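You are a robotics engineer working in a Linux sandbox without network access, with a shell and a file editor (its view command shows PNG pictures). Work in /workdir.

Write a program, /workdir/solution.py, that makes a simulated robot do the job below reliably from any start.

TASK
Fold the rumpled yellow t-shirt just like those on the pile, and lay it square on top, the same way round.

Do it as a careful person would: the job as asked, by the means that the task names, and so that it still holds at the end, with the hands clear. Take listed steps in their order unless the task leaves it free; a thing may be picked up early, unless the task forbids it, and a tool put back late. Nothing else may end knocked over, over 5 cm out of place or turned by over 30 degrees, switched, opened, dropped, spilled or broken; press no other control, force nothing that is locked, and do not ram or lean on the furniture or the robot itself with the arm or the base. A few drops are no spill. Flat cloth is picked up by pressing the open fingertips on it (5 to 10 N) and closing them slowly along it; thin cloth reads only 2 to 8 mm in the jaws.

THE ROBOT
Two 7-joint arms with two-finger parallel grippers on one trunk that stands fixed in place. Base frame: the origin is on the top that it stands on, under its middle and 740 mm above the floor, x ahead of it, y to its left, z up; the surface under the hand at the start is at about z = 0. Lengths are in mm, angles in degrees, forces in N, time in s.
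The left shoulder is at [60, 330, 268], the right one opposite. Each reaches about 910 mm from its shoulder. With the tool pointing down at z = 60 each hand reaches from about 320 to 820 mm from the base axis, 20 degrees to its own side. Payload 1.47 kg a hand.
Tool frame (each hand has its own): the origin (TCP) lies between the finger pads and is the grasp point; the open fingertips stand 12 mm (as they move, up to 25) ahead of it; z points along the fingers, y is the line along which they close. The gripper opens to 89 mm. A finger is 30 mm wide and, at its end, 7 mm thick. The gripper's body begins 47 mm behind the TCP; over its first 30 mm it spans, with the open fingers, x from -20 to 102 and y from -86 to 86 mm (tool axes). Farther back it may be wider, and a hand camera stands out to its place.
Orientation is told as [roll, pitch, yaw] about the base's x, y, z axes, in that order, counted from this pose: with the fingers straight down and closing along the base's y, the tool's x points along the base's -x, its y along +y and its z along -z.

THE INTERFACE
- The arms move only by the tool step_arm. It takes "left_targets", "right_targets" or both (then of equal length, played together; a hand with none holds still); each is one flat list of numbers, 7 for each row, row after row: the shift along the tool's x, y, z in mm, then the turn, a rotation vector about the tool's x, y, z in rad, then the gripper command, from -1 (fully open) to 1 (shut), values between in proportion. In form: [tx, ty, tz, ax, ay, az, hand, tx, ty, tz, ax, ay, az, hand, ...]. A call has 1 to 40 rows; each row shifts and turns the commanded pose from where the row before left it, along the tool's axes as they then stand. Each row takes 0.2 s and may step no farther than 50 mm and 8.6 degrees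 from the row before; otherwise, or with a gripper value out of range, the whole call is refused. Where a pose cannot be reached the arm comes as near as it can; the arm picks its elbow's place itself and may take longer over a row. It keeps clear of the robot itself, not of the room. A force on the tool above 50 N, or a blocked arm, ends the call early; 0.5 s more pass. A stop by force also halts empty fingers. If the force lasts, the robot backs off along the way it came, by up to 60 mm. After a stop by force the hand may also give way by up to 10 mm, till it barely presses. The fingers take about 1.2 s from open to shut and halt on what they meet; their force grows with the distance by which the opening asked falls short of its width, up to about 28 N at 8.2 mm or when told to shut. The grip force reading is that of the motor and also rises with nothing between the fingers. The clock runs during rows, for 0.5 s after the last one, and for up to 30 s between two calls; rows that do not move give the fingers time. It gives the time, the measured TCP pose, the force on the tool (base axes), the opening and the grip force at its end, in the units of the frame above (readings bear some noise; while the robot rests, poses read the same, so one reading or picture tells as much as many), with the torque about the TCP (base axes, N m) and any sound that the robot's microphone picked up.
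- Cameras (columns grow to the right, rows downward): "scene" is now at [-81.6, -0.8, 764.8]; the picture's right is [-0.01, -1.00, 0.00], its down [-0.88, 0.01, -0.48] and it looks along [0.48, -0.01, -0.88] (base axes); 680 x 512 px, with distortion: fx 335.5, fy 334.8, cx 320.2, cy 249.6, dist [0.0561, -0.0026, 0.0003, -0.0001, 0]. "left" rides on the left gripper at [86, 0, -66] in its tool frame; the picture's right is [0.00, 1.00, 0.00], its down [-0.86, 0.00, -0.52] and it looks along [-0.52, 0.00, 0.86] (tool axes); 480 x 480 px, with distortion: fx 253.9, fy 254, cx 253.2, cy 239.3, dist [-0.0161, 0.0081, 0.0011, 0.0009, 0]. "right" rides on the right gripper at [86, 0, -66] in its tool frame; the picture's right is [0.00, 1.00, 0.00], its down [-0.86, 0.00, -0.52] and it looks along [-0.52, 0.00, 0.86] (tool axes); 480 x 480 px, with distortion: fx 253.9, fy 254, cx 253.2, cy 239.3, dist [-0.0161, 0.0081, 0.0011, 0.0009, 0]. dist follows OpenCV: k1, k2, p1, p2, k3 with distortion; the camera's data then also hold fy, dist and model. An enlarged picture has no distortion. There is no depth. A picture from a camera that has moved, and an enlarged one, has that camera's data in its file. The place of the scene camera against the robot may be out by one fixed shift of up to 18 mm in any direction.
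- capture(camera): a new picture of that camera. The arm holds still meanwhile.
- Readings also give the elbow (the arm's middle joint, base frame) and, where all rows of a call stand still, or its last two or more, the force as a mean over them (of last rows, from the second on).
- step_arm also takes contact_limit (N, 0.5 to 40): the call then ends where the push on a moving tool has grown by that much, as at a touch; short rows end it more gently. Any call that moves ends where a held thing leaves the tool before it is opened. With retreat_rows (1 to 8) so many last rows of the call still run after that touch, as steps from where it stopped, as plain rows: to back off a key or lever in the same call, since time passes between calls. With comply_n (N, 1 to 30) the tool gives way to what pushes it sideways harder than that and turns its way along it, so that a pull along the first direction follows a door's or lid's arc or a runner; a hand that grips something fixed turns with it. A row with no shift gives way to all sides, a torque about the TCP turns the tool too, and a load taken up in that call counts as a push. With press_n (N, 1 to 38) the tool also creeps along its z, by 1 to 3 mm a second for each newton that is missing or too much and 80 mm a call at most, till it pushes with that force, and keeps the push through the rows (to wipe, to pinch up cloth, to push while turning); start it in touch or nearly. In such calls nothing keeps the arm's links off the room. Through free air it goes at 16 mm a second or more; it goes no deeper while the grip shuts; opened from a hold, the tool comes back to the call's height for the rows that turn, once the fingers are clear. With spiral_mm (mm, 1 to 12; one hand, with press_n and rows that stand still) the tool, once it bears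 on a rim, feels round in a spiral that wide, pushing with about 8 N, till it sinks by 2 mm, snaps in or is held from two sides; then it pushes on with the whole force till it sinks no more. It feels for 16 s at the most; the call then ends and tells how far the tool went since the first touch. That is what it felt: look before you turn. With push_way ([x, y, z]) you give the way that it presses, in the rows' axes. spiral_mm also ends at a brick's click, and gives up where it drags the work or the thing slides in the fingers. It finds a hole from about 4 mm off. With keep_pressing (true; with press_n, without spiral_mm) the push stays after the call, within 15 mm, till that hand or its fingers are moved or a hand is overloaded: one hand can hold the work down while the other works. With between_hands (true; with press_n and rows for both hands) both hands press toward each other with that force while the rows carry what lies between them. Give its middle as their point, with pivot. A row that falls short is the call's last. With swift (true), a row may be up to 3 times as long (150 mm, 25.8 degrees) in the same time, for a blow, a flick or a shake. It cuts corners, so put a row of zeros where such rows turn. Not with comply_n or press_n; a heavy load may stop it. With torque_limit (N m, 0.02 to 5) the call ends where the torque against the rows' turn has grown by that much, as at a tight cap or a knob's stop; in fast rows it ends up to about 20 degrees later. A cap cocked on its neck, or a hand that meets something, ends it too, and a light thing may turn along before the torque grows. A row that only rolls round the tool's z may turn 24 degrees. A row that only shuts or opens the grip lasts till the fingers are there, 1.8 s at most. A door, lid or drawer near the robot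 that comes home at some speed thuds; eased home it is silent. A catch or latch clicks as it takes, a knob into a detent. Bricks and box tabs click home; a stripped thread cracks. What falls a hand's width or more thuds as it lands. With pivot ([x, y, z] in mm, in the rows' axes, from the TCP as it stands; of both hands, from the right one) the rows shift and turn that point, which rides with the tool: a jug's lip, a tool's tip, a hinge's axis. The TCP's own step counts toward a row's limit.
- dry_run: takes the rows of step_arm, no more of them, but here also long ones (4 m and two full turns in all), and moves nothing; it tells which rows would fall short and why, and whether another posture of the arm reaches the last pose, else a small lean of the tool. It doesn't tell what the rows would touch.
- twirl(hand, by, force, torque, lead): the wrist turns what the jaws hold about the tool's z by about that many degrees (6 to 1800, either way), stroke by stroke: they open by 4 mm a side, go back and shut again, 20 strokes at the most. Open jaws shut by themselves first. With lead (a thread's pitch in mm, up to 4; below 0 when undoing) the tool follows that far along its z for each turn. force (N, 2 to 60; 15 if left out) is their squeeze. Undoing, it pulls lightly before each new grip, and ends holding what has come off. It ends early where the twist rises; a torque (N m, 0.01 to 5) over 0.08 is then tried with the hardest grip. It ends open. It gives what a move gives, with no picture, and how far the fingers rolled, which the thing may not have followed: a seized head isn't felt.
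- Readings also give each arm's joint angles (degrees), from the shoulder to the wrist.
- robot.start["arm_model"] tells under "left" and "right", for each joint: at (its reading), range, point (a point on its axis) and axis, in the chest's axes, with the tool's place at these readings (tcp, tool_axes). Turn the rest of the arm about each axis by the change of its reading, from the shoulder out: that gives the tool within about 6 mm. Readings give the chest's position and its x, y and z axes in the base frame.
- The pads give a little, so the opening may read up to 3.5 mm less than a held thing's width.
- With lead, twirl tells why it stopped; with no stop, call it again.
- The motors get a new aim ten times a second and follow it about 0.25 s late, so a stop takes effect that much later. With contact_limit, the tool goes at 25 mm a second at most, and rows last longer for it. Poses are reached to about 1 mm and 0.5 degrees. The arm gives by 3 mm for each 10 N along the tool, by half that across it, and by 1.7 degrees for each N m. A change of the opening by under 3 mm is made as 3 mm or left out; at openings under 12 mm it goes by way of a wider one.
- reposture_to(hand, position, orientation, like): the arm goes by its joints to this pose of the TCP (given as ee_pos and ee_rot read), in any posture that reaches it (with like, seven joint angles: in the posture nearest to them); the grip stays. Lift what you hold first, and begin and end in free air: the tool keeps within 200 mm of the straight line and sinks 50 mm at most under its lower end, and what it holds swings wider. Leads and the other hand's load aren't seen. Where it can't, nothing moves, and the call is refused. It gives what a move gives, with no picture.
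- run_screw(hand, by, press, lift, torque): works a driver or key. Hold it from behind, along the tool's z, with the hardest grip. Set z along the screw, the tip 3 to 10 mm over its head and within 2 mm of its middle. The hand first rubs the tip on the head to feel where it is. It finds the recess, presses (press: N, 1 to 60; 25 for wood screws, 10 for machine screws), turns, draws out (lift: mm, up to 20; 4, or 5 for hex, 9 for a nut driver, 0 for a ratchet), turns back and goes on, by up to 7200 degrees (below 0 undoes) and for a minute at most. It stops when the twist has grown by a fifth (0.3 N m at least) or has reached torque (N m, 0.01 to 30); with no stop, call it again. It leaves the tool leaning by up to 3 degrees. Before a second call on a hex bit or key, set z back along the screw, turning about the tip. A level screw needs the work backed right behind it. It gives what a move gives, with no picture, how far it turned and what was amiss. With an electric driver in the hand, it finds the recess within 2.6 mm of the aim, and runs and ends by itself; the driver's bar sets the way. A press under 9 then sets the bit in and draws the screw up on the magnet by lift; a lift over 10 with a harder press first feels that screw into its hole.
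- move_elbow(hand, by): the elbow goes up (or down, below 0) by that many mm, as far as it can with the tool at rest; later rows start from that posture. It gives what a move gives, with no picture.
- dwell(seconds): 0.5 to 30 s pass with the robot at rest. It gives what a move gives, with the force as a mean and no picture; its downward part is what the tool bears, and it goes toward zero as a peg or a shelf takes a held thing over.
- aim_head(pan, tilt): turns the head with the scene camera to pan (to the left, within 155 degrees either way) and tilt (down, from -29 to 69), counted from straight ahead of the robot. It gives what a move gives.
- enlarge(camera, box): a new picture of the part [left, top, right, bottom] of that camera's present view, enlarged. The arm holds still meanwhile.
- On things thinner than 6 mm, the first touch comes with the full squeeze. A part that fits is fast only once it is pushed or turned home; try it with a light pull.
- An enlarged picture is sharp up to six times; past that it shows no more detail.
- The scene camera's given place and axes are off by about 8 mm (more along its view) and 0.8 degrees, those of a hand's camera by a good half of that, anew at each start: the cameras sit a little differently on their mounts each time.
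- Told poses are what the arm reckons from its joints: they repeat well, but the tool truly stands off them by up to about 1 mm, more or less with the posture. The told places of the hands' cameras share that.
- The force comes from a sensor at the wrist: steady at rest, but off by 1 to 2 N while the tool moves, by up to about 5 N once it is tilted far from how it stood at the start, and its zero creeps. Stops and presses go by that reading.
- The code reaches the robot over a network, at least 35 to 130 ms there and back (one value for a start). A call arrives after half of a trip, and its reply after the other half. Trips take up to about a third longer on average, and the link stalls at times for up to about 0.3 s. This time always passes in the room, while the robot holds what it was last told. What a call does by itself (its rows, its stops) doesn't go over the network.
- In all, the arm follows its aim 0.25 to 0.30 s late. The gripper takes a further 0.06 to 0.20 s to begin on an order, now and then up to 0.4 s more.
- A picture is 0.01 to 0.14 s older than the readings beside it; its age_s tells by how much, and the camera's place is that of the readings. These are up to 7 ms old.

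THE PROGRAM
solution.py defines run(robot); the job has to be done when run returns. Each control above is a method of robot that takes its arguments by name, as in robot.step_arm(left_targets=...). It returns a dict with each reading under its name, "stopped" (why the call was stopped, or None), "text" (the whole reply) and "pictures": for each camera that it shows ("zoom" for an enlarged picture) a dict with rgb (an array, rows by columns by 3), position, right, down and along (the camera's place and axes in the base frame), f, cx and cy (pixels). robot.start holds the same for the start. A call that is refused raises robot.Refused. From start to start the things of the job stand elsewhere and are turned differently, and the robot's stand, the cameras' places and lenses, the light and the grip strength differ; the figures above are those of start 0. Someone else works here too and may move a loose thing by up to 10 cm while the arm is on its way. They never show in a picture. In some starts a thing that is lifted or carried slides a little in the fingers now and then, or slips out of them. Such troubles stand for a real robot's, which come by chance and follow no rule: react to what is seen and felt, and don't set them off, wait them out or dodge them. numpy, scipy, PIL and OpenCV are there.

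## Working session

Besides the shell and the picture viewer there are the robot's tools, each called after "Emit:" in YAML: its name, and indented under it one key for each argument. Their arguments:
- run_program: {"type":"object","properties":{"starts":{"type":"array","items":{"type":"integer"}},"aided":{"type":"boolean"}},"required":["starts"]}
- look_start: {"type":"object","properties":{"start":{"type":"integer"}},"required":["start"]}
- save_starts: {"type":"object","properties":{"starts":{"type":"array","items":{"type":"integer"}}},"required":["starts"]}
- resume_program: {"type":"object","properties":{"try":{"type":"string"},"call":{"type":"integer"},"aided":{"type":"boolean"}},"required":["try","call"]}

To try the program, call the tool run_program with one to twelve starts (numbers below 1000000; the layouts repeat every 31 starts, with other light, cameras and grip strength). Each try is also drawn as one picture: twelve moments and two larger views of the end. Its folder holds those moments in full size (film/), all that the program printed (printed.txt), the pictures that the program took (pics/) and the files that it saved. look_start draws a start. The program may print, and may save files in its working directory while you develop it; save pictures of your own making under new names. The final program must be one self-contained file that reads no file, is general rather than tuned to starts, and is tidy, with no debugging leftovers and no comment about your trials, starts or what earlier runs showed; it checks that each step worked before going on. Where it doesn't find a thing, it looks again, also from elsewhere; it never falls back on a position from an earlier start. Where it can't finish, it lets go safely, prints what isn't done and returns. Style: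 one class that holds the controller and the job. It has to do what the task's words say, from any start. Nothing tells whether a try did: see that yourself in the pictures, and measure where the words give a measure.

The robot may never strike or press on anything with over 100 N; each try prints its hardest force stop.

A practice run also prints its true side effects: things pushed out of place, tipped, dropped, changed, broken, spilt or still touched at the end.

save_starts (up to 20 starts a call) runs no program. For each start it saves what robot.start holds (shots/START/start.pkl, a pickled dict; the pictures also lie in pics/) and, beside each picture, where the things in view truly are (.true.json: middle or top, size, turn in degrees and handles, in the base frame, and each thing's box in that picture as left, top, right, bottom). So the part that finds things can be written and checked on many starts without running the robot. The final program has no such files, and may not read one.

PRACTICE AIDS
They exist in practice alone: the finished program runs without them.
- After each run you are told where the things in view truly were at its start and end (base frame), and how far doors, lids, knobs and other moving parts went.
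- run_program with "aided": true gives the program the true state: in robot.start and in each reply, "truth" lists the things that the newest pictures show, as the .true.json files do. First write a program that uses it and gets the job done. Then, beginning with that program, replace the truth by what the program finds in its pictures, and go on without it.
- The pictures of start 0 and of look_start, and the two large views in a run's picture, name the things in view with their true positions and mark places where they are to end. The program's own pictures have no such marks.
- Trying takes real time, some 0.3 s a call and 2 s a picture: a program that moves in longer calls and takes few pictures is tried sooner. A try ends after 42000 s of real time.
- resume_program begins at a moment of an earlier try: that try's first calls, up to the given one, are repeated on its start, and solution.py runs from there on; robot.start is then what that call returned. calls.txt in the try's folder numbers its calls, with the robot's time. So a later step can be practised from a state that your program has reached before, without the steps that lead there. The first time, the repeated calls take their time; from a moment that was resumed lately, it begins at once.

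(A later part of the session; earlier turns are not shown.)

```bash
            at(self.ease[OTHER[hand]], [[40, -60], [40, 60]]) - 30, apart({hand: [DRAW, 0], OTHER[hand]: [60, 0]})])[0]

    def place_to_drape(self, width, drop, way):
        """Where the hands can lay the stretched shirt out and reach its far corners."""
        side = {hand: way * SIDE[hand] * width / 2 for hand in HANDS}
        return self.best_place(90 - 90 * way, np.arange(-40, 41, 10), lambda at, apart: [
            at(self.room, [[x, y * width] for x, y in ((0, 0.5), (0.4 * drop, 0.42), (drop, 0.33), (drop, 0))
                           for y in (-y, y)]),
            *(at(self.ease[hand], [[0, side[hand]]]) - 10 for hand in HANDS),
            *(at(self.ease[hand], [[drop - 20, 0.6 * side[hand]]]) for hand in HANDS),
            *(at(self.aloft[hand], [[drop + 50, side[hand]]]) + 20 for hand in HANDS)])[0]

    def place_to_swap(self, way):
        """Where the hem can be put down so that either hand reaches either of its corners."""
        def margins(at, apart):
            values = [at(self.room, [[x, y] for x in (0, 130) for y in (-150, 0, 150)]),
                      at(self.clear, [[SWAP_RUN, y] for y in (-150, 0, 150)]) + 20]
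            for x, sense, plan in ((0, way, self.ease), (0, -way, self.ease), (SWAP_RUN, way, self.aloft)):
                points = {hand: [x, 145 * sense * SIDE[hand]] for hand in HANDS}
                values += [apart(points), *(at(plan[hand], [points[hand]]) + 0.1 * x for hand in HANDS)]
            return values

        return min((self.best_place(liked, np.arange(-24, 25, 6), margins) for liked in (90, -90)),
                   key=lambda place: place[1])[0]

    def place_to_fold(self):
        """Where the shirt can be laid flat and folded, its collar the same way as the pile's."""
        def margins(at, apart):
            values = [at(self.room, rim_points(SHIRT * [1, 0.9], 70)[0]), at(self.room, SHIRT) + 15,
                      at(self.clear, [[470, t] for t in (-170, 0, 170)]) + 25,
                      at(self.clear, [[s, t] for s in CREASE_ENDS for t in (-195, 195)]) + 10]
            for hand in HANDS:
                side = self.way * SIDE[hand]
                values += [at(self.ease[hand], [[14, 145 * side], [210, 57 * side]]),
                           at(self.aloft[hand], [[SHIRT_DROP + 20, 145 * side]]) + 20]
                ends = [{one: [s, SIDE_CREASE * side] for one, s in zip(order, CREASE_ENDS)}
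                        for order in (HANDS, HANDS[::-1])]
                values.append(np.maximum(*(np.minimum.reduce([
                    apart(points), *(at(self.ease[one], [[s, t], [s, -0.7 * t]]) for one, (s, t) in points.items())])
                    for points in ends)))
            return values

        return self.best_place(90 - 90 * self.way, np.arange(-64, 65, 8), margins)[0]

    # -------------------------------------------------------------- handling

    def headings(self, hand, point, direction):
        """The headings at which the jaws close across direction and both fingertips meet the table."""
        arm = bearing(point - SHOULDER[hand])
        lean = length(self.reach_lean(hand, np.r_[point, TIP, 0, 0, 0]))
        slack = np.degrees(np.arcsin(min(1, 5 / max(lean, 1))))
        twists = wrap(direction - arm + np.array([0, 180]))
        twists += np.clip(wrap(2 * twists) / 2, -slack, slack) - wrap(2 * twists) / 2
        return [arm + twist for twist in twists if abs(twist) < TWIST + 12]

    def facing(self, hand, point, direction, start=None):
        """The heading, reached by the shorter turn, at which the held corner points in direction."""
        heading = (self.pose[hand] if start is None else start)[3]
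        arm = bearing(np.asarray(point) - SHOULDER[hand])
        return np.clip(heading + wrap(direction - self.outward[hand] - heading), arm - TWIST, arm + TWIST)

    def tip_pose(self, hand, point, height, heading, lean=(0, 0), opening=0):
        """The pose that brings the fingertips to a point and height."""
        pose = np.r_[point, height + TIP, heading, lean, opening]
        for _ in range(2):
            pose[:3] = np.r_[point, height] - TIP * self.attitude(hand, pose[None])[0].apply([0, 0, 1])
        return pose

    def grip_pose(self, hand, point, heading, lean=(0, 0), level=0):
        """The pose in which the open fingertips stand just over cloth that lies on a level."""
        return self.tip_pose(hand, point, level + 6 + 0.27 * length(lean), heading, lean, PINCH)

    def ranked(self, options):
        """All pairings of the hands' possible paths, as (cost, paths), first those that suit the arms best."""
        def cost(paths):
            stages = [dict(zip(options, poses)) for poses in zip(*paths)]
            wound = max(abs(self.twist(hand, pose)) for stage in stages for hand, pose in stage.items())
            turned = max(abs(path[0][3] - self.pose[hand][3]) for hand, path in zip(options, paths))
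            gap = min(self.clearance(stage) for stage in stages)
            reach = min(self.lookup(self.aloft[hand], path[0][:2]) for hand, path in zip(options, paths))
            return (0.3 * wound + 0.1 * turned + 4 * max(wound - TWIST, 0) + 5 * max(25 - gap, 0)
                    + 4 * max(40 - reach, 0) + sum(length(path[0][4:6]) for path in paths))

        return sorted(((cost(paths), dict(zip(options, paths))) for paths in itertools.product(*options.values())),
                      key=lambda choice: choice[0])

    def pinch(self, poses):
        """Set the open fingertips on the cloth, press, and close them slowly along it."""
        paths = {}
        for hand, pose in poses.items():
            hover = pose[2] + 75
            paths[hand] = [self.clear_of_cloth(hand, hover), self.goal(hand, z=hover, start=pose),
                           self.goal(hand, z=pose[2] + 14, start=pose), pose]
        self.travel(paths, [60, 100, 36, 14])
        for _ in range(3):
            rows = {hand: [self.goal(hand, z=self.pose[hand][2] - 0.2 * (i % 2 == 0), opening=share * self.pose[hand][6])
                           for i, share in enumerate((1, 1, 0.8, 0.6, 0.4, 0.2, 0, 0, 0))] for hand in poses}
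            if not self.move(rows, press_n=7):
                break
            for hand in poses:
                self.pose[hand][6] = self.reading[hand + "_gripper_width"]
        for hand in poses:
            self.pose[hand][6] = 0
        if not all(self.holds(hand) for hand in poses):
            raise Lost("a pinch caught nothing")

    def clear_of_cloth(self, hand, z):
        """The pose at which a hand is at least at height z, and no nearer to its arm's base than is safe there."""
        offset = self.pose[hand][:2] - SHOULDER[hand]
        point = SHOULDER[hand] + offset * max(1, 175 / length(offset))
        return self.goal(hand, point, max(z, self.pose[hand][2]))

    def carry(self, paths, steps=46):
        """A move at whose end these hands still have to hold the shirt."""
        self.travel(paths, steps, 35)
        if not all(self.holds(hand) for hand in paths):
            raise Lost("the shirt slipped out of the fingers")

    def release(self, hands=HANDS):
        self.move({hand: self.goal(hand, opening=45) for hand in hands})

    def withdraw(self, opening):
        """Open the leaning hands a little and draw them back along their fingers, so that the fold stays put."""
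        rise = {hand: opening / 2 * np.sin(np.radians(length(self.pose[hand][4:6]))) for hand in HANDS}
        self.move({hand: [self.goal(hand, z=self.pose[hand][2] + share * rise[hand], opening=opening)
                          for share in (0.5, 1, 1.01)] for hand in HANDS})
        back = {hand: self.pose[hand][:3] - 45 * self.command[hand][1].apply([0, 0, 1]) for hand in HANDS}
        self.move({hand: self.goal(hand, back[hand][:2], back[hand][2]) for hand in HANDS}, 20)
        self.park()

    def park(self, hands=HANDS):
        lifted = {hand: self.clear_of_cloth(hand, min(self.pose[hand][2] + 85, 230)) for hand in hands}
        self.move({hand: [lifted[hand], self.parked(hand)] for hand in hands}, [46, 110])
        for hand in hands:
            joints = self.reading[hand + "_joint angles"]
            if max(abs(joints[0]), abs(joints[2])) > 50 or length(self.pose[hand][:3] - self.parked(hand)[:3]) > 30:
                self.set_posture(hand)

    def put_down(self):
        """Lay whatever is held on the free part of the table and take the hands away."""
        holding = [hand for hand in HANDS if self.holds(hand)]
        if any(self.pose[hand][2] > 60 for hand in holding):
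            idle = [hand for hand in HANDS if hand not in holding]
            if idle:
                self.release(idle)
                self.park(idle)
            width = np.clip(self.span(), 130, 300) if len(holding) == 2 else 0
            self.move({hand: [self.clear_of_cloth(hand, 330)] + [
                self.goal(hand, placed([x, SIDE[hand] * width / 2], self.stage[:2], self.stage[2]), z)
                for x, z in ((260, max(self.pose[hand][2], 330)), (60, 70))] for hand in holding})
        self.release()
        self.park()

    # ------------------------------------------------------------- spreading

    def take_corners(self, corners, level=0):
        """Pinch a corner (tip, direction) with each given hand, so that it can be turned away from the other hand."""
        points = {hand: corners[hand][0] if hand in corners else self.pose[hand][:2] for hand in HANDS}
        options = {}
        for hand, (tip, direction) in corners.items():
            away = bearing(tip - points[OTHER[hand]]) if len(corners) == 2 or self.holds(OTHER[hand]) else direction
            turn = wrap(away - direction) + wrap(90 * SIDE[hand] - away)
            point = tip - 20 * unit(direction)
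            options[hand] = [[self.grip_pose(hand, point, heading, -lean * unit(direction), level),
                              self.goal(hand, [450, 150 * SIDE[hand]], 500, heading + turn, (0, 0))]
                             for heading in self.headings(hand, point, direction) for lean in (0, 20)]
        cost, paths = self.ranked(options)[0]
        self.note("take", {hand: np.round(path[0]).tolist() for hand, path in paths.items()}, round(cost))
        for hand, path in paths.items():
            self.outward[hand] = corners[hand][1] - path[0][3]
        self.pinch({hand: path[0] for hand, path in paths.items()})

    def take_hem(self, cloth, shirt, way):
        self.take_corners({hand: self.hem_corner(cloth, shirt, way * SIDE[hand]) for hand in HANDS})

    def take_tip(self):
        """Pinch the sharpest tip of the crumpled shirt. Returns the hand that holds it."""
        cloth = self.locate_shirt()
        if cloth is None:
            raise GiveUp("the shirt is not in sight")
        choices = [(angle + 0.5 * max(30 - self.lookup(self.ease[hand], tip), 0) + 0.05 * length(tip - SHOULDER[hand]),
                    hand, tip, direction) for tip, direction, angle in self.tips(cloth) for hand in HANDS
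                   if self.lookup(self.ease[hand], tip) > -45]
        if not choices:
            raise GiveUp("no corner of the shirt is within reach")
        _, hand, tip, direction = min(choices, key=lambda choice: choice[0])
        self.take_corners({hand: (tip, direction)})
        return hand

    def draw_out(self, hand):
        """Hang the shirt from one hand, drag its lower end over the table and pinch that with the other."""
        *start, direction = self.place_to_draw(hand)
        top = self.goal(hand, start, 560, self.facing(hand, start, direction), (0, 0))
        self.carry({hand: [self.clear_of_cloth(hand, 240), top]}, 60)
        self.carry({hand: [self.goal(hand, placed([x, 0], start, direction), z) for x, z in ((15, 490), (DRAW, 250))]}, 36)
        cloth, _ = self.look(placed([[x, y] for x in (-60, DRAW) for y in (-120, 120)], start, direction))
        tips = self.tips(cloth)
        if not tips:
            raise Lost("the shirt's lower end does not show")
        self.take_corners({OTHER[hand]: min(tips, key=lambda tip: tip[0] @ unit(direction) + 0.3 * tip[2])[:2]})

    def pair(self, middle, z, line, width, splay=0, start=None):
        """Poses of both hands, width apart on a line that runs from the right hand to the left."""
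        poses = {}
        for hand in HANDS:
            point, last = middle + SIDE[hand] * width / 2 * unit(line), start and start[hand]
            heading = self.facing(hand, point, line - 90 + SIDE[hand] * (90 + splay), last)
            poses[hand] = self.goal(hand, point, z, heading, (0, 0))
        return poses

    def span(self):
        return length(self.measured("left")[0] - self.measured("right")[0])

    def swing(self, middle, z, line, width):
        """Poses that take both hands, width apart, to a line in three even stages."""
        left, right = (self.pose[hand][:3] for hand in HANDS)
        first = np.r_[(left + right)[:2] / 2, max(left[2], right[2], 110), bearing(left - right)]
        last = np.r_[middle, z, 90 + wrap(line - 90)]
        first[3] = 90 + wrap(first[3] - 90)
        stages = []
        for share in (0.33, 0.67, 1):
            x, y, z, line = first + share * (last - first)
            stages.append(self.pair(np.array([x, y]), z, line, width, 0, stages[-1] if stages else None))
        return stages

    def hold_up(self):
        """Lift the shirt by both hands and draw it taut. Returns how far it hangs and the way that lays it face up."""
        middle, line = placed([200, 0], self.stage[:2], self.stage[2]), self.stage[2] + 90
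        stages = [{hand: self.clear_of_cloth(hand, 70) for hand in HANDS}]
        stages += self.swing(middle, 520, line, max(self.span() - 15, 200))
        self.carry({hand: [poses[hand] for poses in stages] for hand in HANDS}, [46, 70, 80, 70])
        self.move(self.pair(middle, 520, line, 570), 5, contact_limit=3)
        if not all(self.holds(hand) for hand in HANDS):
            raise Lost("the shirt slipped out of the fingers")
        drop, face_near = self.see_hanging()
        return drop, -1 if face_near else 1

    def lay(self, frame, way, drop, run, splay):
        """Drag the hanging shirt down over the table, from run ahead of the frame's origin back to it."""
        width, line = self.span() - 8, frame[2] + 90 * way
        stages = self.swing(placed([run, 0], frame[:2], frame[2]), max(drop + 70, 380), line, width)
        for x, z, share in ((run, drop + 20, 0), (170, 180, 0.6), (35, TIP + 24, 1), (0, TIP + 11, 1)):
            stages.append(self.pair(placed([x, 0], frame[:2], frame[2]), z, line, width, way * share * splay, stages[-1]))
        self.carry({hand: [poses[hand] for poses in stages] for hand in HANDS}, [60, 60, 55, 40, 34, 34, 20])

    def drape(self, drop, way):
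        """Lay the stretched shirt out. Returns the frame along which it trails."""
        drop = np.clip(drop, 240, 450)
        frame = self.place_to_drape(self.span(), drop - 30, way)
        self.lay(frame, way, drop, drop + 40, 20)
        return frame

    def read_drape(self, frame):
        """The draped shirt's mask, its free tips, its own frame and how well that fits."""
        cloth, _ = self.look(placed([[x, y] for x in (0, 340) for y in (-240, 240)], frame[:2], frame[2]))
        hidden = self.hidden()
        tips = [tip for tip in self.tips(cloth) if local(tip[0], frame[:2], frame[2])[0] > 90
                and not self.lookup(hidden, tip[0] + 10 * unit(tip[1]))]
        if not tips:
            raise Lost("no corner of the shirt lies free")
        guesses = [np.r_[placed(-corner, tip, a), a] for tip, direction, _ in tips[:6]
                   for _, corner, facing in CORNERS for a in direction - facing + np.arange(-18, 19, 6)]
        shirt, matched = self.match_shirt(cloth, guesses, (frame[:2], frame[2] + 180))
        self.note("match", shirt.round(), round(matched), local(shirt[:2], frame[:2], frame[2]).round())
        return cloth, tips, shirt, matched

    @staticmethod
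    def hem_is_free(frame, shirt, matched):
        """Whether the matched shirt lies with its hem at the free end of the drape."""
        return matched > 330 and abs(wrap(shirt[2] - frame[2] - 180)) < 32

    def take_diagonal(self, hand):
        """Change grips until the hands hold corners that lie far apart. Returns how far the shirt hangs."""
        for _ in range(4):
            self.draw_out(hand)
            drop, _ = self.hold_up()
            if self.span() > 478:
                return drop
            self.release([hand])
            self.park([hand])
            hand = OTHER[hand]
        raise Lost("the shirt does not come loose")

    def take_sleeves_and_hem(self, drop):
        """From a hold across the shirt's diagonal go on to both sleeves, and from those to the hem's corners."""
        frame = self.drape(drop, 1)
        cloth, tips, shirt, matched = self.read_drape(frame)
        if self.hem_is_free(frame, shirt, matched):
            self.release()
        else:
            sleeves = placed([corner for kind, corner, _ in CORNERS if kind == "sleeve"], shirt[:2], shirt[2])
            tip, direction, _ = max(tips, key=lambda tip: local(tip[0], frame[:2], frame[2])[0] - 0.7 * tip[2]
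                                    + 60 * (matched > 330 and length(sleeves - tip[0]).min() < 30))
            hand = min(HANDS, key=lambda hand: length(tip - self.pose[hand][:2]))
            self.release([hand])
            self.take_corners({hand: (tip, direction)})
            frame = self.drape(*self.hold_up())
            self.release()
            self.park()
            cloth, _, shirt, matched = self.read_drape(frame)
            if not self.hem_is_free(frame, shirt, matched):
                raise Lost("the shirt's hem did not come free")
        self.take_hem(cloth, shirt, 1 if abs(wrap(shirt[2])) < 90 else -1)

    def lay_by_hem(self, frame, way, run):
        """Lay the shirt out by its hem and let go. Returns its mask and that of its daisy."""
        self.lay(np.r_[placed([14, 0], frame[:2], frame[2]), frame[2]], way, SHIRT_DROP, run, 40)
        self.release()
        self.park()
        return self.look(placed(SHIRT, frame[:2], frame[2]))

    def flat_frame(self, cloth, daisy, frame):
        """The frame of the shirt that was laid at frame, and whether it lies flat with its face up."""
        guesses = [np.r_[placed([x, y], frame[:2], frame[2]), frame[2] + a]
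                   for x in (-20, 0, 20) for y in (-20, 0, 20) for a in (-5, 0, 5)]
        shirt, matched = self.match_shirt(cloth, guesses)
        trunk = [[s, t] for s in range(12, 400, 12) for t in range(-110, 111, 10)]
        covered = self.lookup(cloth, placed(trunk, shirt[:2], shirt[2])).mean()
        shown = (length(local(self.grid[daisy], shirt[:2], shirt[2]) - DAISY) < 70).sum() * CELL ** 2
        self.note("flat", shirt.round(), round(matched), round(covered, 3), shown,
                  local(self.grid[daisy], shirt[:2], shirt[2]).mean(0).round() if shown else "")
        return shirt, covered > 0.96 and matched > 520 and shown > 6000

    def spread(self, hand):
        """Get the shirt, held by one hand, to lie flat with its face up. Returns its frame."""
        self.take_sleeves_and_hem(self.take_diagonal(hand))
        for _ in range(4):
            drop, way = self.hold_up()
            if not (235 < self.span() < 360 and drop > 370):
                raise Lost("the hands do not hold the hem's corners")
            if way == self.way:
                frame = self.place_to_fold()
                cloth, daisy = self.lay_by_hem(frame, way, SHIRT_DROP + 15)
                shirt, flat = self.flat_frame(cloth, daisy, frame)
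                if flat:
                    return shirt
            else:
                frame = self.place_to_swap(way)
                cloth, _ = self.lay_by_hem(frame, way, SWAP_RUN)
            self.take_hem(cloth, frame, self.way)
        raise Lost("the shirt does not lie flat")

    # --------------------------------------------------------------- folding

    def tuck_side(self, shirt, side, crease, overshoot):
        """Lift one side by the ends of its crease, swing it under and lay the crease back. Returns the mask."""
        inward = -unit(shirt[2] + 90 * side)
        ends = placed(np.c_[CREASE_ENDS, crease], shirt[:2], shirt[2])
        arc = ((30, 30, 0), (157, 157, 0), (70 - overshoot, 58, 22), (14 - overshoot, 14, 45))
        choices = []
        for order in (HANDS, HANDS[::-1]):
            options = {}
            for hand, point, stretch in zip(order, ends, (-4, 4)):
                taut = point + stretch * unit(shirt[2])
                options[hand] = [[self.grip_pose(hand, point, heading)] + [
                    self.tip_pose(hand, taut + x * inward, z, heading, lean * inward) for x, z, lean in arc]
                    for heading in self.headings(hand, point, shirt[2])]
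            choices += self.ranked(options)[:1]
        cost, paths = min(choices, key=lambda choice: choice[0])
        self.note("tuck", side, round(cost))
        self.pinch({hand: path[0] for hand, path in paths.items()})
        self.carry({hand: path[1:] for hand, path in paths.items()}, [30, 30, 22, 22])
        self.withdraw(24)
        return self.look(placed(SHIRT, shirt[:2], shirt[2]))[0]

    def folded_edge(self, cloth, shirt, side):
        """Where a folded side runs at the two ends of its crease."""
        stations = np.arange(30.0, 391, 20)
        edge = self.edges(cloth, shirt, stations)[side]
        line = np.polyfit(stations, edge, 1)
        self.note("edge", side, edge, np.polyval(line, CREASE_ENDS).round())
        if np.abs(edge - np.polyval(line, stations)).max() > 16 or np.abs(side * edge - 92).max() > 36:
            raise Lost("a side did not go under")
        return np.polyval(line, CREASE_ENDS)

    def tuck_sides(self, shirt):
        """Fold both sides under. Returns the mask of the strip that is left."""
        cloth = self.tuck_side(shirt, 1, [SIDE_CREASE] * 2, 14)
        return self.tuck_side(shirt, -1, self.folded_edge(cloth, shirt, 1) - 2 * SIDE_CREASE, 4)

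    def measure_strip(self, cloth, shirt):
        """The frame of the strip at its cross crease, and its width."""
        left, right = (self.folded_edge(cloth, shirt, side) for side in (1, -1))
        hem, collar = placed(np.c_[CREASE_ENDS, (left + right) / 2], shirt[:2], shirt[2])
        direction = shirt[2] + wrap(bearing(collar - hem) - shirt[2])
        first, last = np.percentile(local(self.grid[cloth], hem, direction)[:, 0], [0.5, 99.95])
        self.note("strip", direction.round(1), round(first), round(last), (left - right).round())
        if np.abs(left - right - 180).max() > 28 or abs(last - first - 440) > 35:
            raise Lost("the folded sides did not leave an even strip")
        return np.r_[placed([last - CROSS_CREASE, 0], hem, direction), direction], (left - right).mean()

    def stack_paths(self, hand, strip, width):
        """The paths on which a hand can lift the strip by its cross crease and draw it, doubled, onto the pile."""
        side = self.way * SIDE[hand]
        across = side * (width / 2 - CROSS_GRIP)
        top, end = self.pile[3], 29 - CROSS_CREASE / 2
        turn = wrap(self.pile[2] - strip[2])
        above = np.r_[placed([end + 191, 0], self.pile[:2], self.pile[2]), strip[2] + turn]
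        stages = [(strip, 0, 50, 0), (strip, 0, top + 250, 0)]
        stages += [(strip + share * (above - strip), 0, top + 255, 0) for share in (0.33, 0.67, 1)]
        stages += [(above, x, top + z, lean) for x, z, lean in ((0, 225, 0), (-15, 190, 0), (-135, 66, 0.5), (-191, 20, 1))]
        point = placed([0, across], strip[:2], strip[2])
        paths = []
        for heading, spread, last in itertools.product(self.headings(hand, point, strip[2] + 90), (18, 27), (40, 15)):
            path = [self.grip_pose(hand, point, heading, placed([0, -side * spread], 0, strip[2]))]
            for frame, x, z, lean in stages:
                path.append(self.tip_pose(hand, placed([x, across + 2 * side], frame[:2], frame[2]), z,
                                          heading + frame[2] - strip[2], placed([lean * last, -side * spread], 0, frame[2])))
            paths.append(path)
        return paths

    def reaches(self, paths):
        """Whether a dry run finds the paths free."""
        rows = {hand: np.array([self.goal(hand, z=path[0][2] + 75, start=path[0]), *path]) for hand, path in paths.items()}
        text = self.robot.dry_run(**{hand + "_targets": self.targets(hand, poses) for hand, poses in rows.items()})["text"]
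        self.note("dry", text)
        return "short by" not in text

    def stack(self, strip, width):
        """Fold the strip in half by lifting it at its middle, and lay it on the pile."""
        self.locate_pile()
        choices = self.ranked({hand: self.stack_paths(hand, strip, width) for hand in HANDS})
        cost, paths = next((choice for choice in choices[:12] if self.reaches(choice[1])), choices[0])
        self.note("stack", round(cost), {hand: path[-1].round().tolist() for hand, path in paths.items()})
        self.pinch({hand: path[0] for hand, path in paths.items()})
        self.carry({hand: path[1:6] for hand, path in paths.items()}, [30, 40, 36, 36, 30])
        self.note("carried")
        self.carry({hand: path[6:] for hand, path in paths.items()}, [20, 24, 26, 20])
        self.withdraw(30)

    def check_stack(self):
        """Whether the shirt lies square on the pile."""
        picture = self.zoom(at_height(self.pile[:2] + 220 * unit(np.arange(0, 360, 45)), PILE_TOP))
        self.note("pile picture", picture)
        top = self.find_pile(picture, PILE_TOP + 16)
        self.note("laid", None if top is None else (local(top[:2], self.pile[:2], self.pile[2]).round(), wrap(top[2] - self.pile[2])))
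        return True

    # ------------------------------------------------------------------- job

    def prepare(self):
        for hand in HANDS:
            self.set_posture(hand)
        self.aim(0)
        self.calibrate()
        self.park()
        self.find_table(self.capture())
        self.locate_pile()

    def work(self):
        self.prepare()
        for _ in range(ATTEMPTS):
            try:
                shirt = self.spread(self.take_tip())
                self.stack(*self.measure_strip(self.tuck_sides(shirt), shirt))
                if self.check_stack():
                    return
            except Lost as trouble:
                print(f"Starting over: {trouble}.")
                self.put_down()
        raise GiveUp("the shirt could not be folded")

    def run(self):
        try:
            self.work()
        except GiveUp as reason:
            print(f"The shirt is not folded on the pile: {reason}.")
E
python3 - <<'E'
s=open('/workdir/dev/core.py').read()
s=s.replace('''HEAD_TILT = 52.0
''','''HEAD_TILT = 52.0
PINCH = 50.0                # opening at which the fingertips are set on cloth
DRAW = 330.0                # how far one hand drags the shirt to lay its lower end out
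SWAP_RUN = 260.0            # how far the hem is dragged when it is only put down
ATTEMPTS = 5
''')
open('/workdir/dev/core.py','w').write(s)
E
cat > log.py <<'E'


import time,builtins,pickle
_log=open('log.txt','w')
def print(*a,**k):
    builtins.print(*a,file=_log,**k); _log.flush()
class Timeout(Exception): pass
class Logged(ShirtFolder):
    shots=0
    limit=330
    def note(s,*w):
        if w[0]=='move':
            L=s.reading
            print(f"t={L['clock']} {w[2] or ''} rows={len(next(iter(w[1].values())))} {'STOP '+L['stopped'][:90] if L['stopped'] else ''}")
            bad=False
            for h,p in w[1].items():
                m=length(s.measured(h)[0]-p[-1][:3]); bad|=m>9 and 'contact_limit' not in w[2]
                print('    ',h[0],np.round(p[-1]).astype(int).tolist(),'at',L[h+'_ee_pos'],'miss',round(m,1),'F',L[h+'_wrist_force'],'w',L[h+'_gripper_width'],L[h+'_finger_force'],'q',np.round(L[h+'_joint angles']).astype(int).tolist())
            T=[x for x in L['text'].split('\n') if x and not x.startswith(('left_','right_','clock','chest','head'))]
            if bad or any('short' in x or 'sound' in x or 'heard' in x for x in T): print('   TEXT',' | '.join(T)[:700])
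            if L['clock']>s.limit: raise Timeout()
        elif w[0]=='zoom': print('zoom')
        elif w[0]=='carried':
            p=(s.pose['left']+s.pose['right'])[:2]/2; s.zoom(at_height(p+170*unit(np.arange(0,360,45)),np.array([40,330]*4)))
        elif w[0] in('look','pile picture'):
            s.shots+=1; name=f"{'L' if w[0]=='look' else 'P'}{s.shots:02d}"; print('dump',name); s.dump(name,pic=w[1])
        else: print(*w)
    def dump(s,name,**k):
        pickle.dump(dict(k,err=s.camera_error,wood=s.wood,pile=s.pile,pose=dict(s.pose),reading={a:b for a,b in s.reading.items() if a!='pictures'},scene={a:(b if a!='rgb' else b[:,:,:1]*0) for a,b in s.scene.items()},table=s.table.astype('f2')),open(name+'.pkl','wb'))
E
cat > exp.py <<'E'


def run(robot):
    import traceback
    try: Logged(robot).run()
    except Timeout: print('TIMEOUT')
    except Exception: print(traceback.format_exc())
E
cat > t4.py <<'E'
import pickle,numpy as np,time,cv2,sys
exec(open('/workdir/dev/core.py').read()+open('/workdir/dev/job.py').read())
L=pickle.load(open('/workdir/dev/layouts.pkl','rb'))
class R: pass
def setup(k):
    r=R(); r.start={'pictures':{'scene':{'position':np.array([-70,0,775.])}}}
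    s=ShirtFolder(r); s.table=np.full(PLAN_SHAPE,500.)
    T=np.array(L[k]['table']); c=T.mean(0)
    for a,b in zip(T,np.roll(T,-1,0)):
        n=unit(bearing(b-a)+90); n*=np.sign(n@(a-c)); s.table=np.minimum(s.table,(a-s.grid)@n)
    s.pile=np.r_[L[k]['pile'],55]; s.map_room()
    for h in HANDS: s.pose[h]=s.parked(h)
    return s,T
if __name__=='__main__':
  ims=[];out={}
  for k in range(31):
    s,T=setup(k); N=[]; s.note=lambda *w:N.append(w); t=time.time()
    A=s.place_to_fold(); t1=time.time(); B=s.place_to_swap(-s.way); N[1:]=[min(N[1:],key=lambda n:n[2])]; t2=time.time(); C=s.place_to_drape(510,310,1); D=s.place_to_drape(510,310,-1); E=[s.place_to_draw(h) for h in HANDS]
    out[k]=A
    print(k,s.way,*[f"{a} {n[1].astype(int).tolist()} {int(n[3].min())}@{n[3].argmin()}" for a,n in zip(('fold','swap','far','near','dl','dr'),N)])
    im=np.full((250,330,3),255,'uint8'); px=lambda P:np.round(np.c_[165-np.array(P)[:,1]/4,215-np.array(P)[:,0]/4]).astype('int32')
    cv2.polylines(im,[px(T)],True,(0,0,0)); cv2.fillPoly(im,[px(placed(FOLDED_OUTLINE*PILE_SIZE,s.pile[:2],s.pile[2]))],(0,200,255))
    cv2.line(im,*map(tuple,px(placed([[0,0],[110,0]],s.pile[:2],s.pile[2]))),(0,0,0))
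    cv2.polylines(im,[px(placed(SHIRT,A[:2],A[2]))],True,(255,0,0),2)
    cv2.polylines(im,[px(placed([[260,150],[0,150],[0,-150],[260,-150]],B[:2],B[2]))],False,(0,0,255))
    for F,col in((D,(0,160,0)),): cv2.polylines(im,[px(placed([[0,255],[310,160],[310,-160],[0,-255]],F[:2],F[2]))],True,col)
    for F in E: cv2.arrowedLine(im,*map(tuple,px(placed([[0,0],[330,0]],F[:2],F[2]))),(200,0,200))
    for p in([60,330],[60,-330],[10,0]): cv2.circle(im,tuple(px([p])[0]),16,(100,100,100),-1)
    cv2.putText(im,str(k),(3,20),0,.7,(0,0,0),2); ims.append(im)
  ims+=[ims[0]*0]*5
  cv2.imwrite('/tmp/a.png',np.vstack([np.hstack(ims[i:i+6]) for i in range(0,36,6)]))
  pickle.dump(out,open('/tmp/fold.pkl','wb'))
  print(t1-t,t2-t1)
E
python3 t4.py
```

```text
0 1 fold [244, 204, -24] 33@6 swap [568, 288, 114] -126@8 far [316, 180, 10] 44@2 near [616, 84, 180] 42@4 dl [304, 0, 90] 49@3 dr [532, 36, -90] 45@0
1 1 fold [208, -204, 56] -5@4 swap [736, -96, -102] -88@6 far [412, -264, 10] 24@0 near [604, -228, 190] 42@0 dl [304, 0, 90] 49@3 dr [304, 72, -90] 42@0
2 1 fold [208, 240, -24] 17@0 swap [532, 300, 114] -145@8 far [232, 216, 0] 43@2 near [568, 192, 180] 44@5 dl [304, 0, 90] 49@3 dr [460, 120, -75] 32@0
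3 1 fold [220, 240, -24] 30@6 swap [556, 288, 114] -132@8 far [280, 108, 0] 42@2 near [592, 0, 180] 42@5 dl [304, 0, 90] 49@3 dr [520, 12, -90] 46@0
4 1 fold [220, 240, -24] 28@1 swap [556, 288, 114] -132@8 far [292, -168, 0] 47@0 near [592, 144, 180] 41@5 dl [304, 0, 90] 49@3 dr [484, 108, -75] 34@0
5 1 fold [232, 216, -24] 34@6 swap [568, 288, 114] -126@8 far [340, 120, 0] 44@0 near [616, 12, 180] 48@1 dl [304, 0, 90] 49@3 dr [496, 0, -90] 55@1
6 1 fold [232, 216, -56] 5@7 swap [700, -24, -102] -117@5 far [220, 108, -20] 22@2 near [532, -252, 180] 22@2 dl [304, 0, 90] 49@3 dr [304, 36, -90] 46@0
7 1 fold [244, 204, -24] 33@6 swap [580, 288, 114] -121@8 far [340, 204, 0] 45@2 near [616, 96, 180] 47@4 dl [304, 0, 90] 49@3 dr [508, 72, -90] 42@0
8 -1 fold [628, 24, 212] 44@1 swap [604, -180, 78] -60@2 far [292, 0, 0] 47@1 near [604, 0, 180] 53@5 dl [304, 0, 90] 49@3 dr [304, 0, -90] 49@3
9 1 fold [244, 204, -24] 33@6 swap [568, 288, 114] -126@8 far [280, 72, 0] 45@1 near [616, 24, 180] 46@0 dl [304, 0, 90] 49@3 dr [520, 36, -90] 48@1
10 1 fold [244, 12, -48] -5@5 swap [724, -108, -102] -94@8 far [220, -108, 20] 22@1 near [724, 60, 170] 39@1 dl [304, 0, 90] 49@3 dr [304, 0, -90] 49@3
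11 -1 fold [628, 24, 212] 44@5 swap [616, -180, 78] -55@6 far [424, -12, 0] 48@1 near [604, 0, 180] 53@5 dl [376, 0, 90] 48@1 dr [304, 0, -90] 49@3
12 1 fold [232, 216, -24] 34@6 swap [580, -288, -114] -121@8 far [280, 144, 0] 40@2 near [616, 36, 180] 44@4 dl [304, 0, 90] 49@3 dr [532, 0, -90] 52@0
13 1 fold [268, 132, -32] 39@7 swap [580, 288, 114] -121@8 far [340, 48, 0] 46@2 near [604, 0, 180] 53@5 dl [304, 0, 90] 49@3 dr [376, 0, -90] 46@1
14 1 fold [184, 240, -32] -2@1 swap [496, 312, 114] -163@8 far [232, 204, 0] 41@1 near [532, 276, 180] 23@1 dl [304, 0, 90] 49@3 dr [340, 108, -60] 43@0
15 -1 fold [472, -252, 116] 23@4 swap [472, -336, 66] -83@2 far [280, -48, 0] 46@0 near [532, -72, 190] 26@6 dl [328, 0, 90] 46@1 dr [304, 0, -90] 49@3
16 1 fold [220, 240, -32] 30@7 swap [544, 300, 114] -139@8 far [280, 24, 0] 50@2 near [544, 84, 170] 41@6 dl [304, 0, 90] 49@3 dr [304, 0, -90] 49@3
17 -1 fold [604, -60, 204] 28@7 swap [520, -324, 66] -82@6 far [280, -60, 0] 45@2 near [616, -36, 180] 45@1 dl [304, -36, 90] 46@1 dr [304, 0, -90] 49@3
18 1 fold [184, 240, -32] 7@7 swap [508, 312, 114] -158@8 far [232, 96, -10] 40@0 near [544, 216, 180] 30@2 dl [304, 0, 90] 49@3 dr [448, 60, -90] 47@5
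19 1 fold [184, 264, -24] -10@0 swap [496, 312, 114] -163@8 far [232, -204, 0] 41@2 near [532, 264, 180] 27@6 dl [364, 0, 90] 46@0 dr [448, 132, -90] 32@4
20 1 fold [244, 204, -24] 33@6 swap [568, 288, 114] -126@8 far [256, 84, -10] 47@2 near [616, 12, 180] 44@4 dl [304, 0, 90] 49@3 dr [532, 0, -90] 48@1
21 1 fold [208, 252, -24] 23@9 swap [532, 300, 114] -145@8 far [232, 156, -10] 40@2 near [580, 168, 180] 39@1 dl [304, 0, 90] 49@3 dr [460, 120, -75] 34@1
22 1 fold [220, 240, -32] 30@7 swap [544, 300, 114] -139@8 far [232, 108, -10] 43@1 near [556, 36, 170] 37@1 dl [304, 0, 90] 49@3 dr [508, 24, -90] 46@0
23 -1 fold [628, -48, 204] 24@9 swap [604, -180, 78] -60@2 far [400, 156, 0] 39@1 near [664, -144, 180] 41@3 dl [532, -96, 60] 23@2 dr [304, 0, -90] 47@0
24 1 fold [232, 216, -24] 32@0 swap [556, 288, 114] -132@8 far [316, 60, 0] 47@2 near [604, 0, 180] 48@1 dl [304, 0, 90] 49@3 dr [412, 0, -90] 45@1
25 1 fold [232, 240, -24] 23@1 swap [580, 288, 114] -121@8 far [352, -192, 0] 39@2 near [616, 108, 180] 50@4 dl [304, 0, 90] 49@3 dr [472, 120, -90] 38@2
26 1 fold [232, -192, 64] 5@4 swap [508, 312, 114] -158@8 far [220, 132, -10] 36@1 near [544, 168, 180] 11@5 dl [304, 0, 90] 49@3 dr [304, 0, -90] 49@3
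27 1 fold [196, 300, -16] -11@6 swap [544, 300, 114] -139@8 far [292, -72, 0] 46@0 near [592, 252, 180] 36@2 dl [496, 72, 90] 43@0 dr [364, -276, -90] -1@5
28 1 fold [232, 216, -24] 34@6 swap [592, 276, 114] -113@8 far [244, 96, -10] 41@4 near [640, 72, 180] 45@0 dl [304, 0, 90] 49@3 dr [304, 108, -90] 46@1
29 1 fold [208, 264, -16] 0@6 swap [544, 300, 114] -139@8 far [304, -144, 0] 39@0 near [592, 216, 180] 36@2 dl [304, 12, 90] 49@0 dr [412, 120, -30] 23@0
30 1 fold [232, 216, -24] 34@6 swap [568, 288, 114] -126@8 far [256, 84, -10] 47@2 near [616, 36, 180] 44@0 dl [304, 0, 90] 49@3 dr [496, 72, -90] 48@1
0.4244508743286133 0.1487741470336914
```

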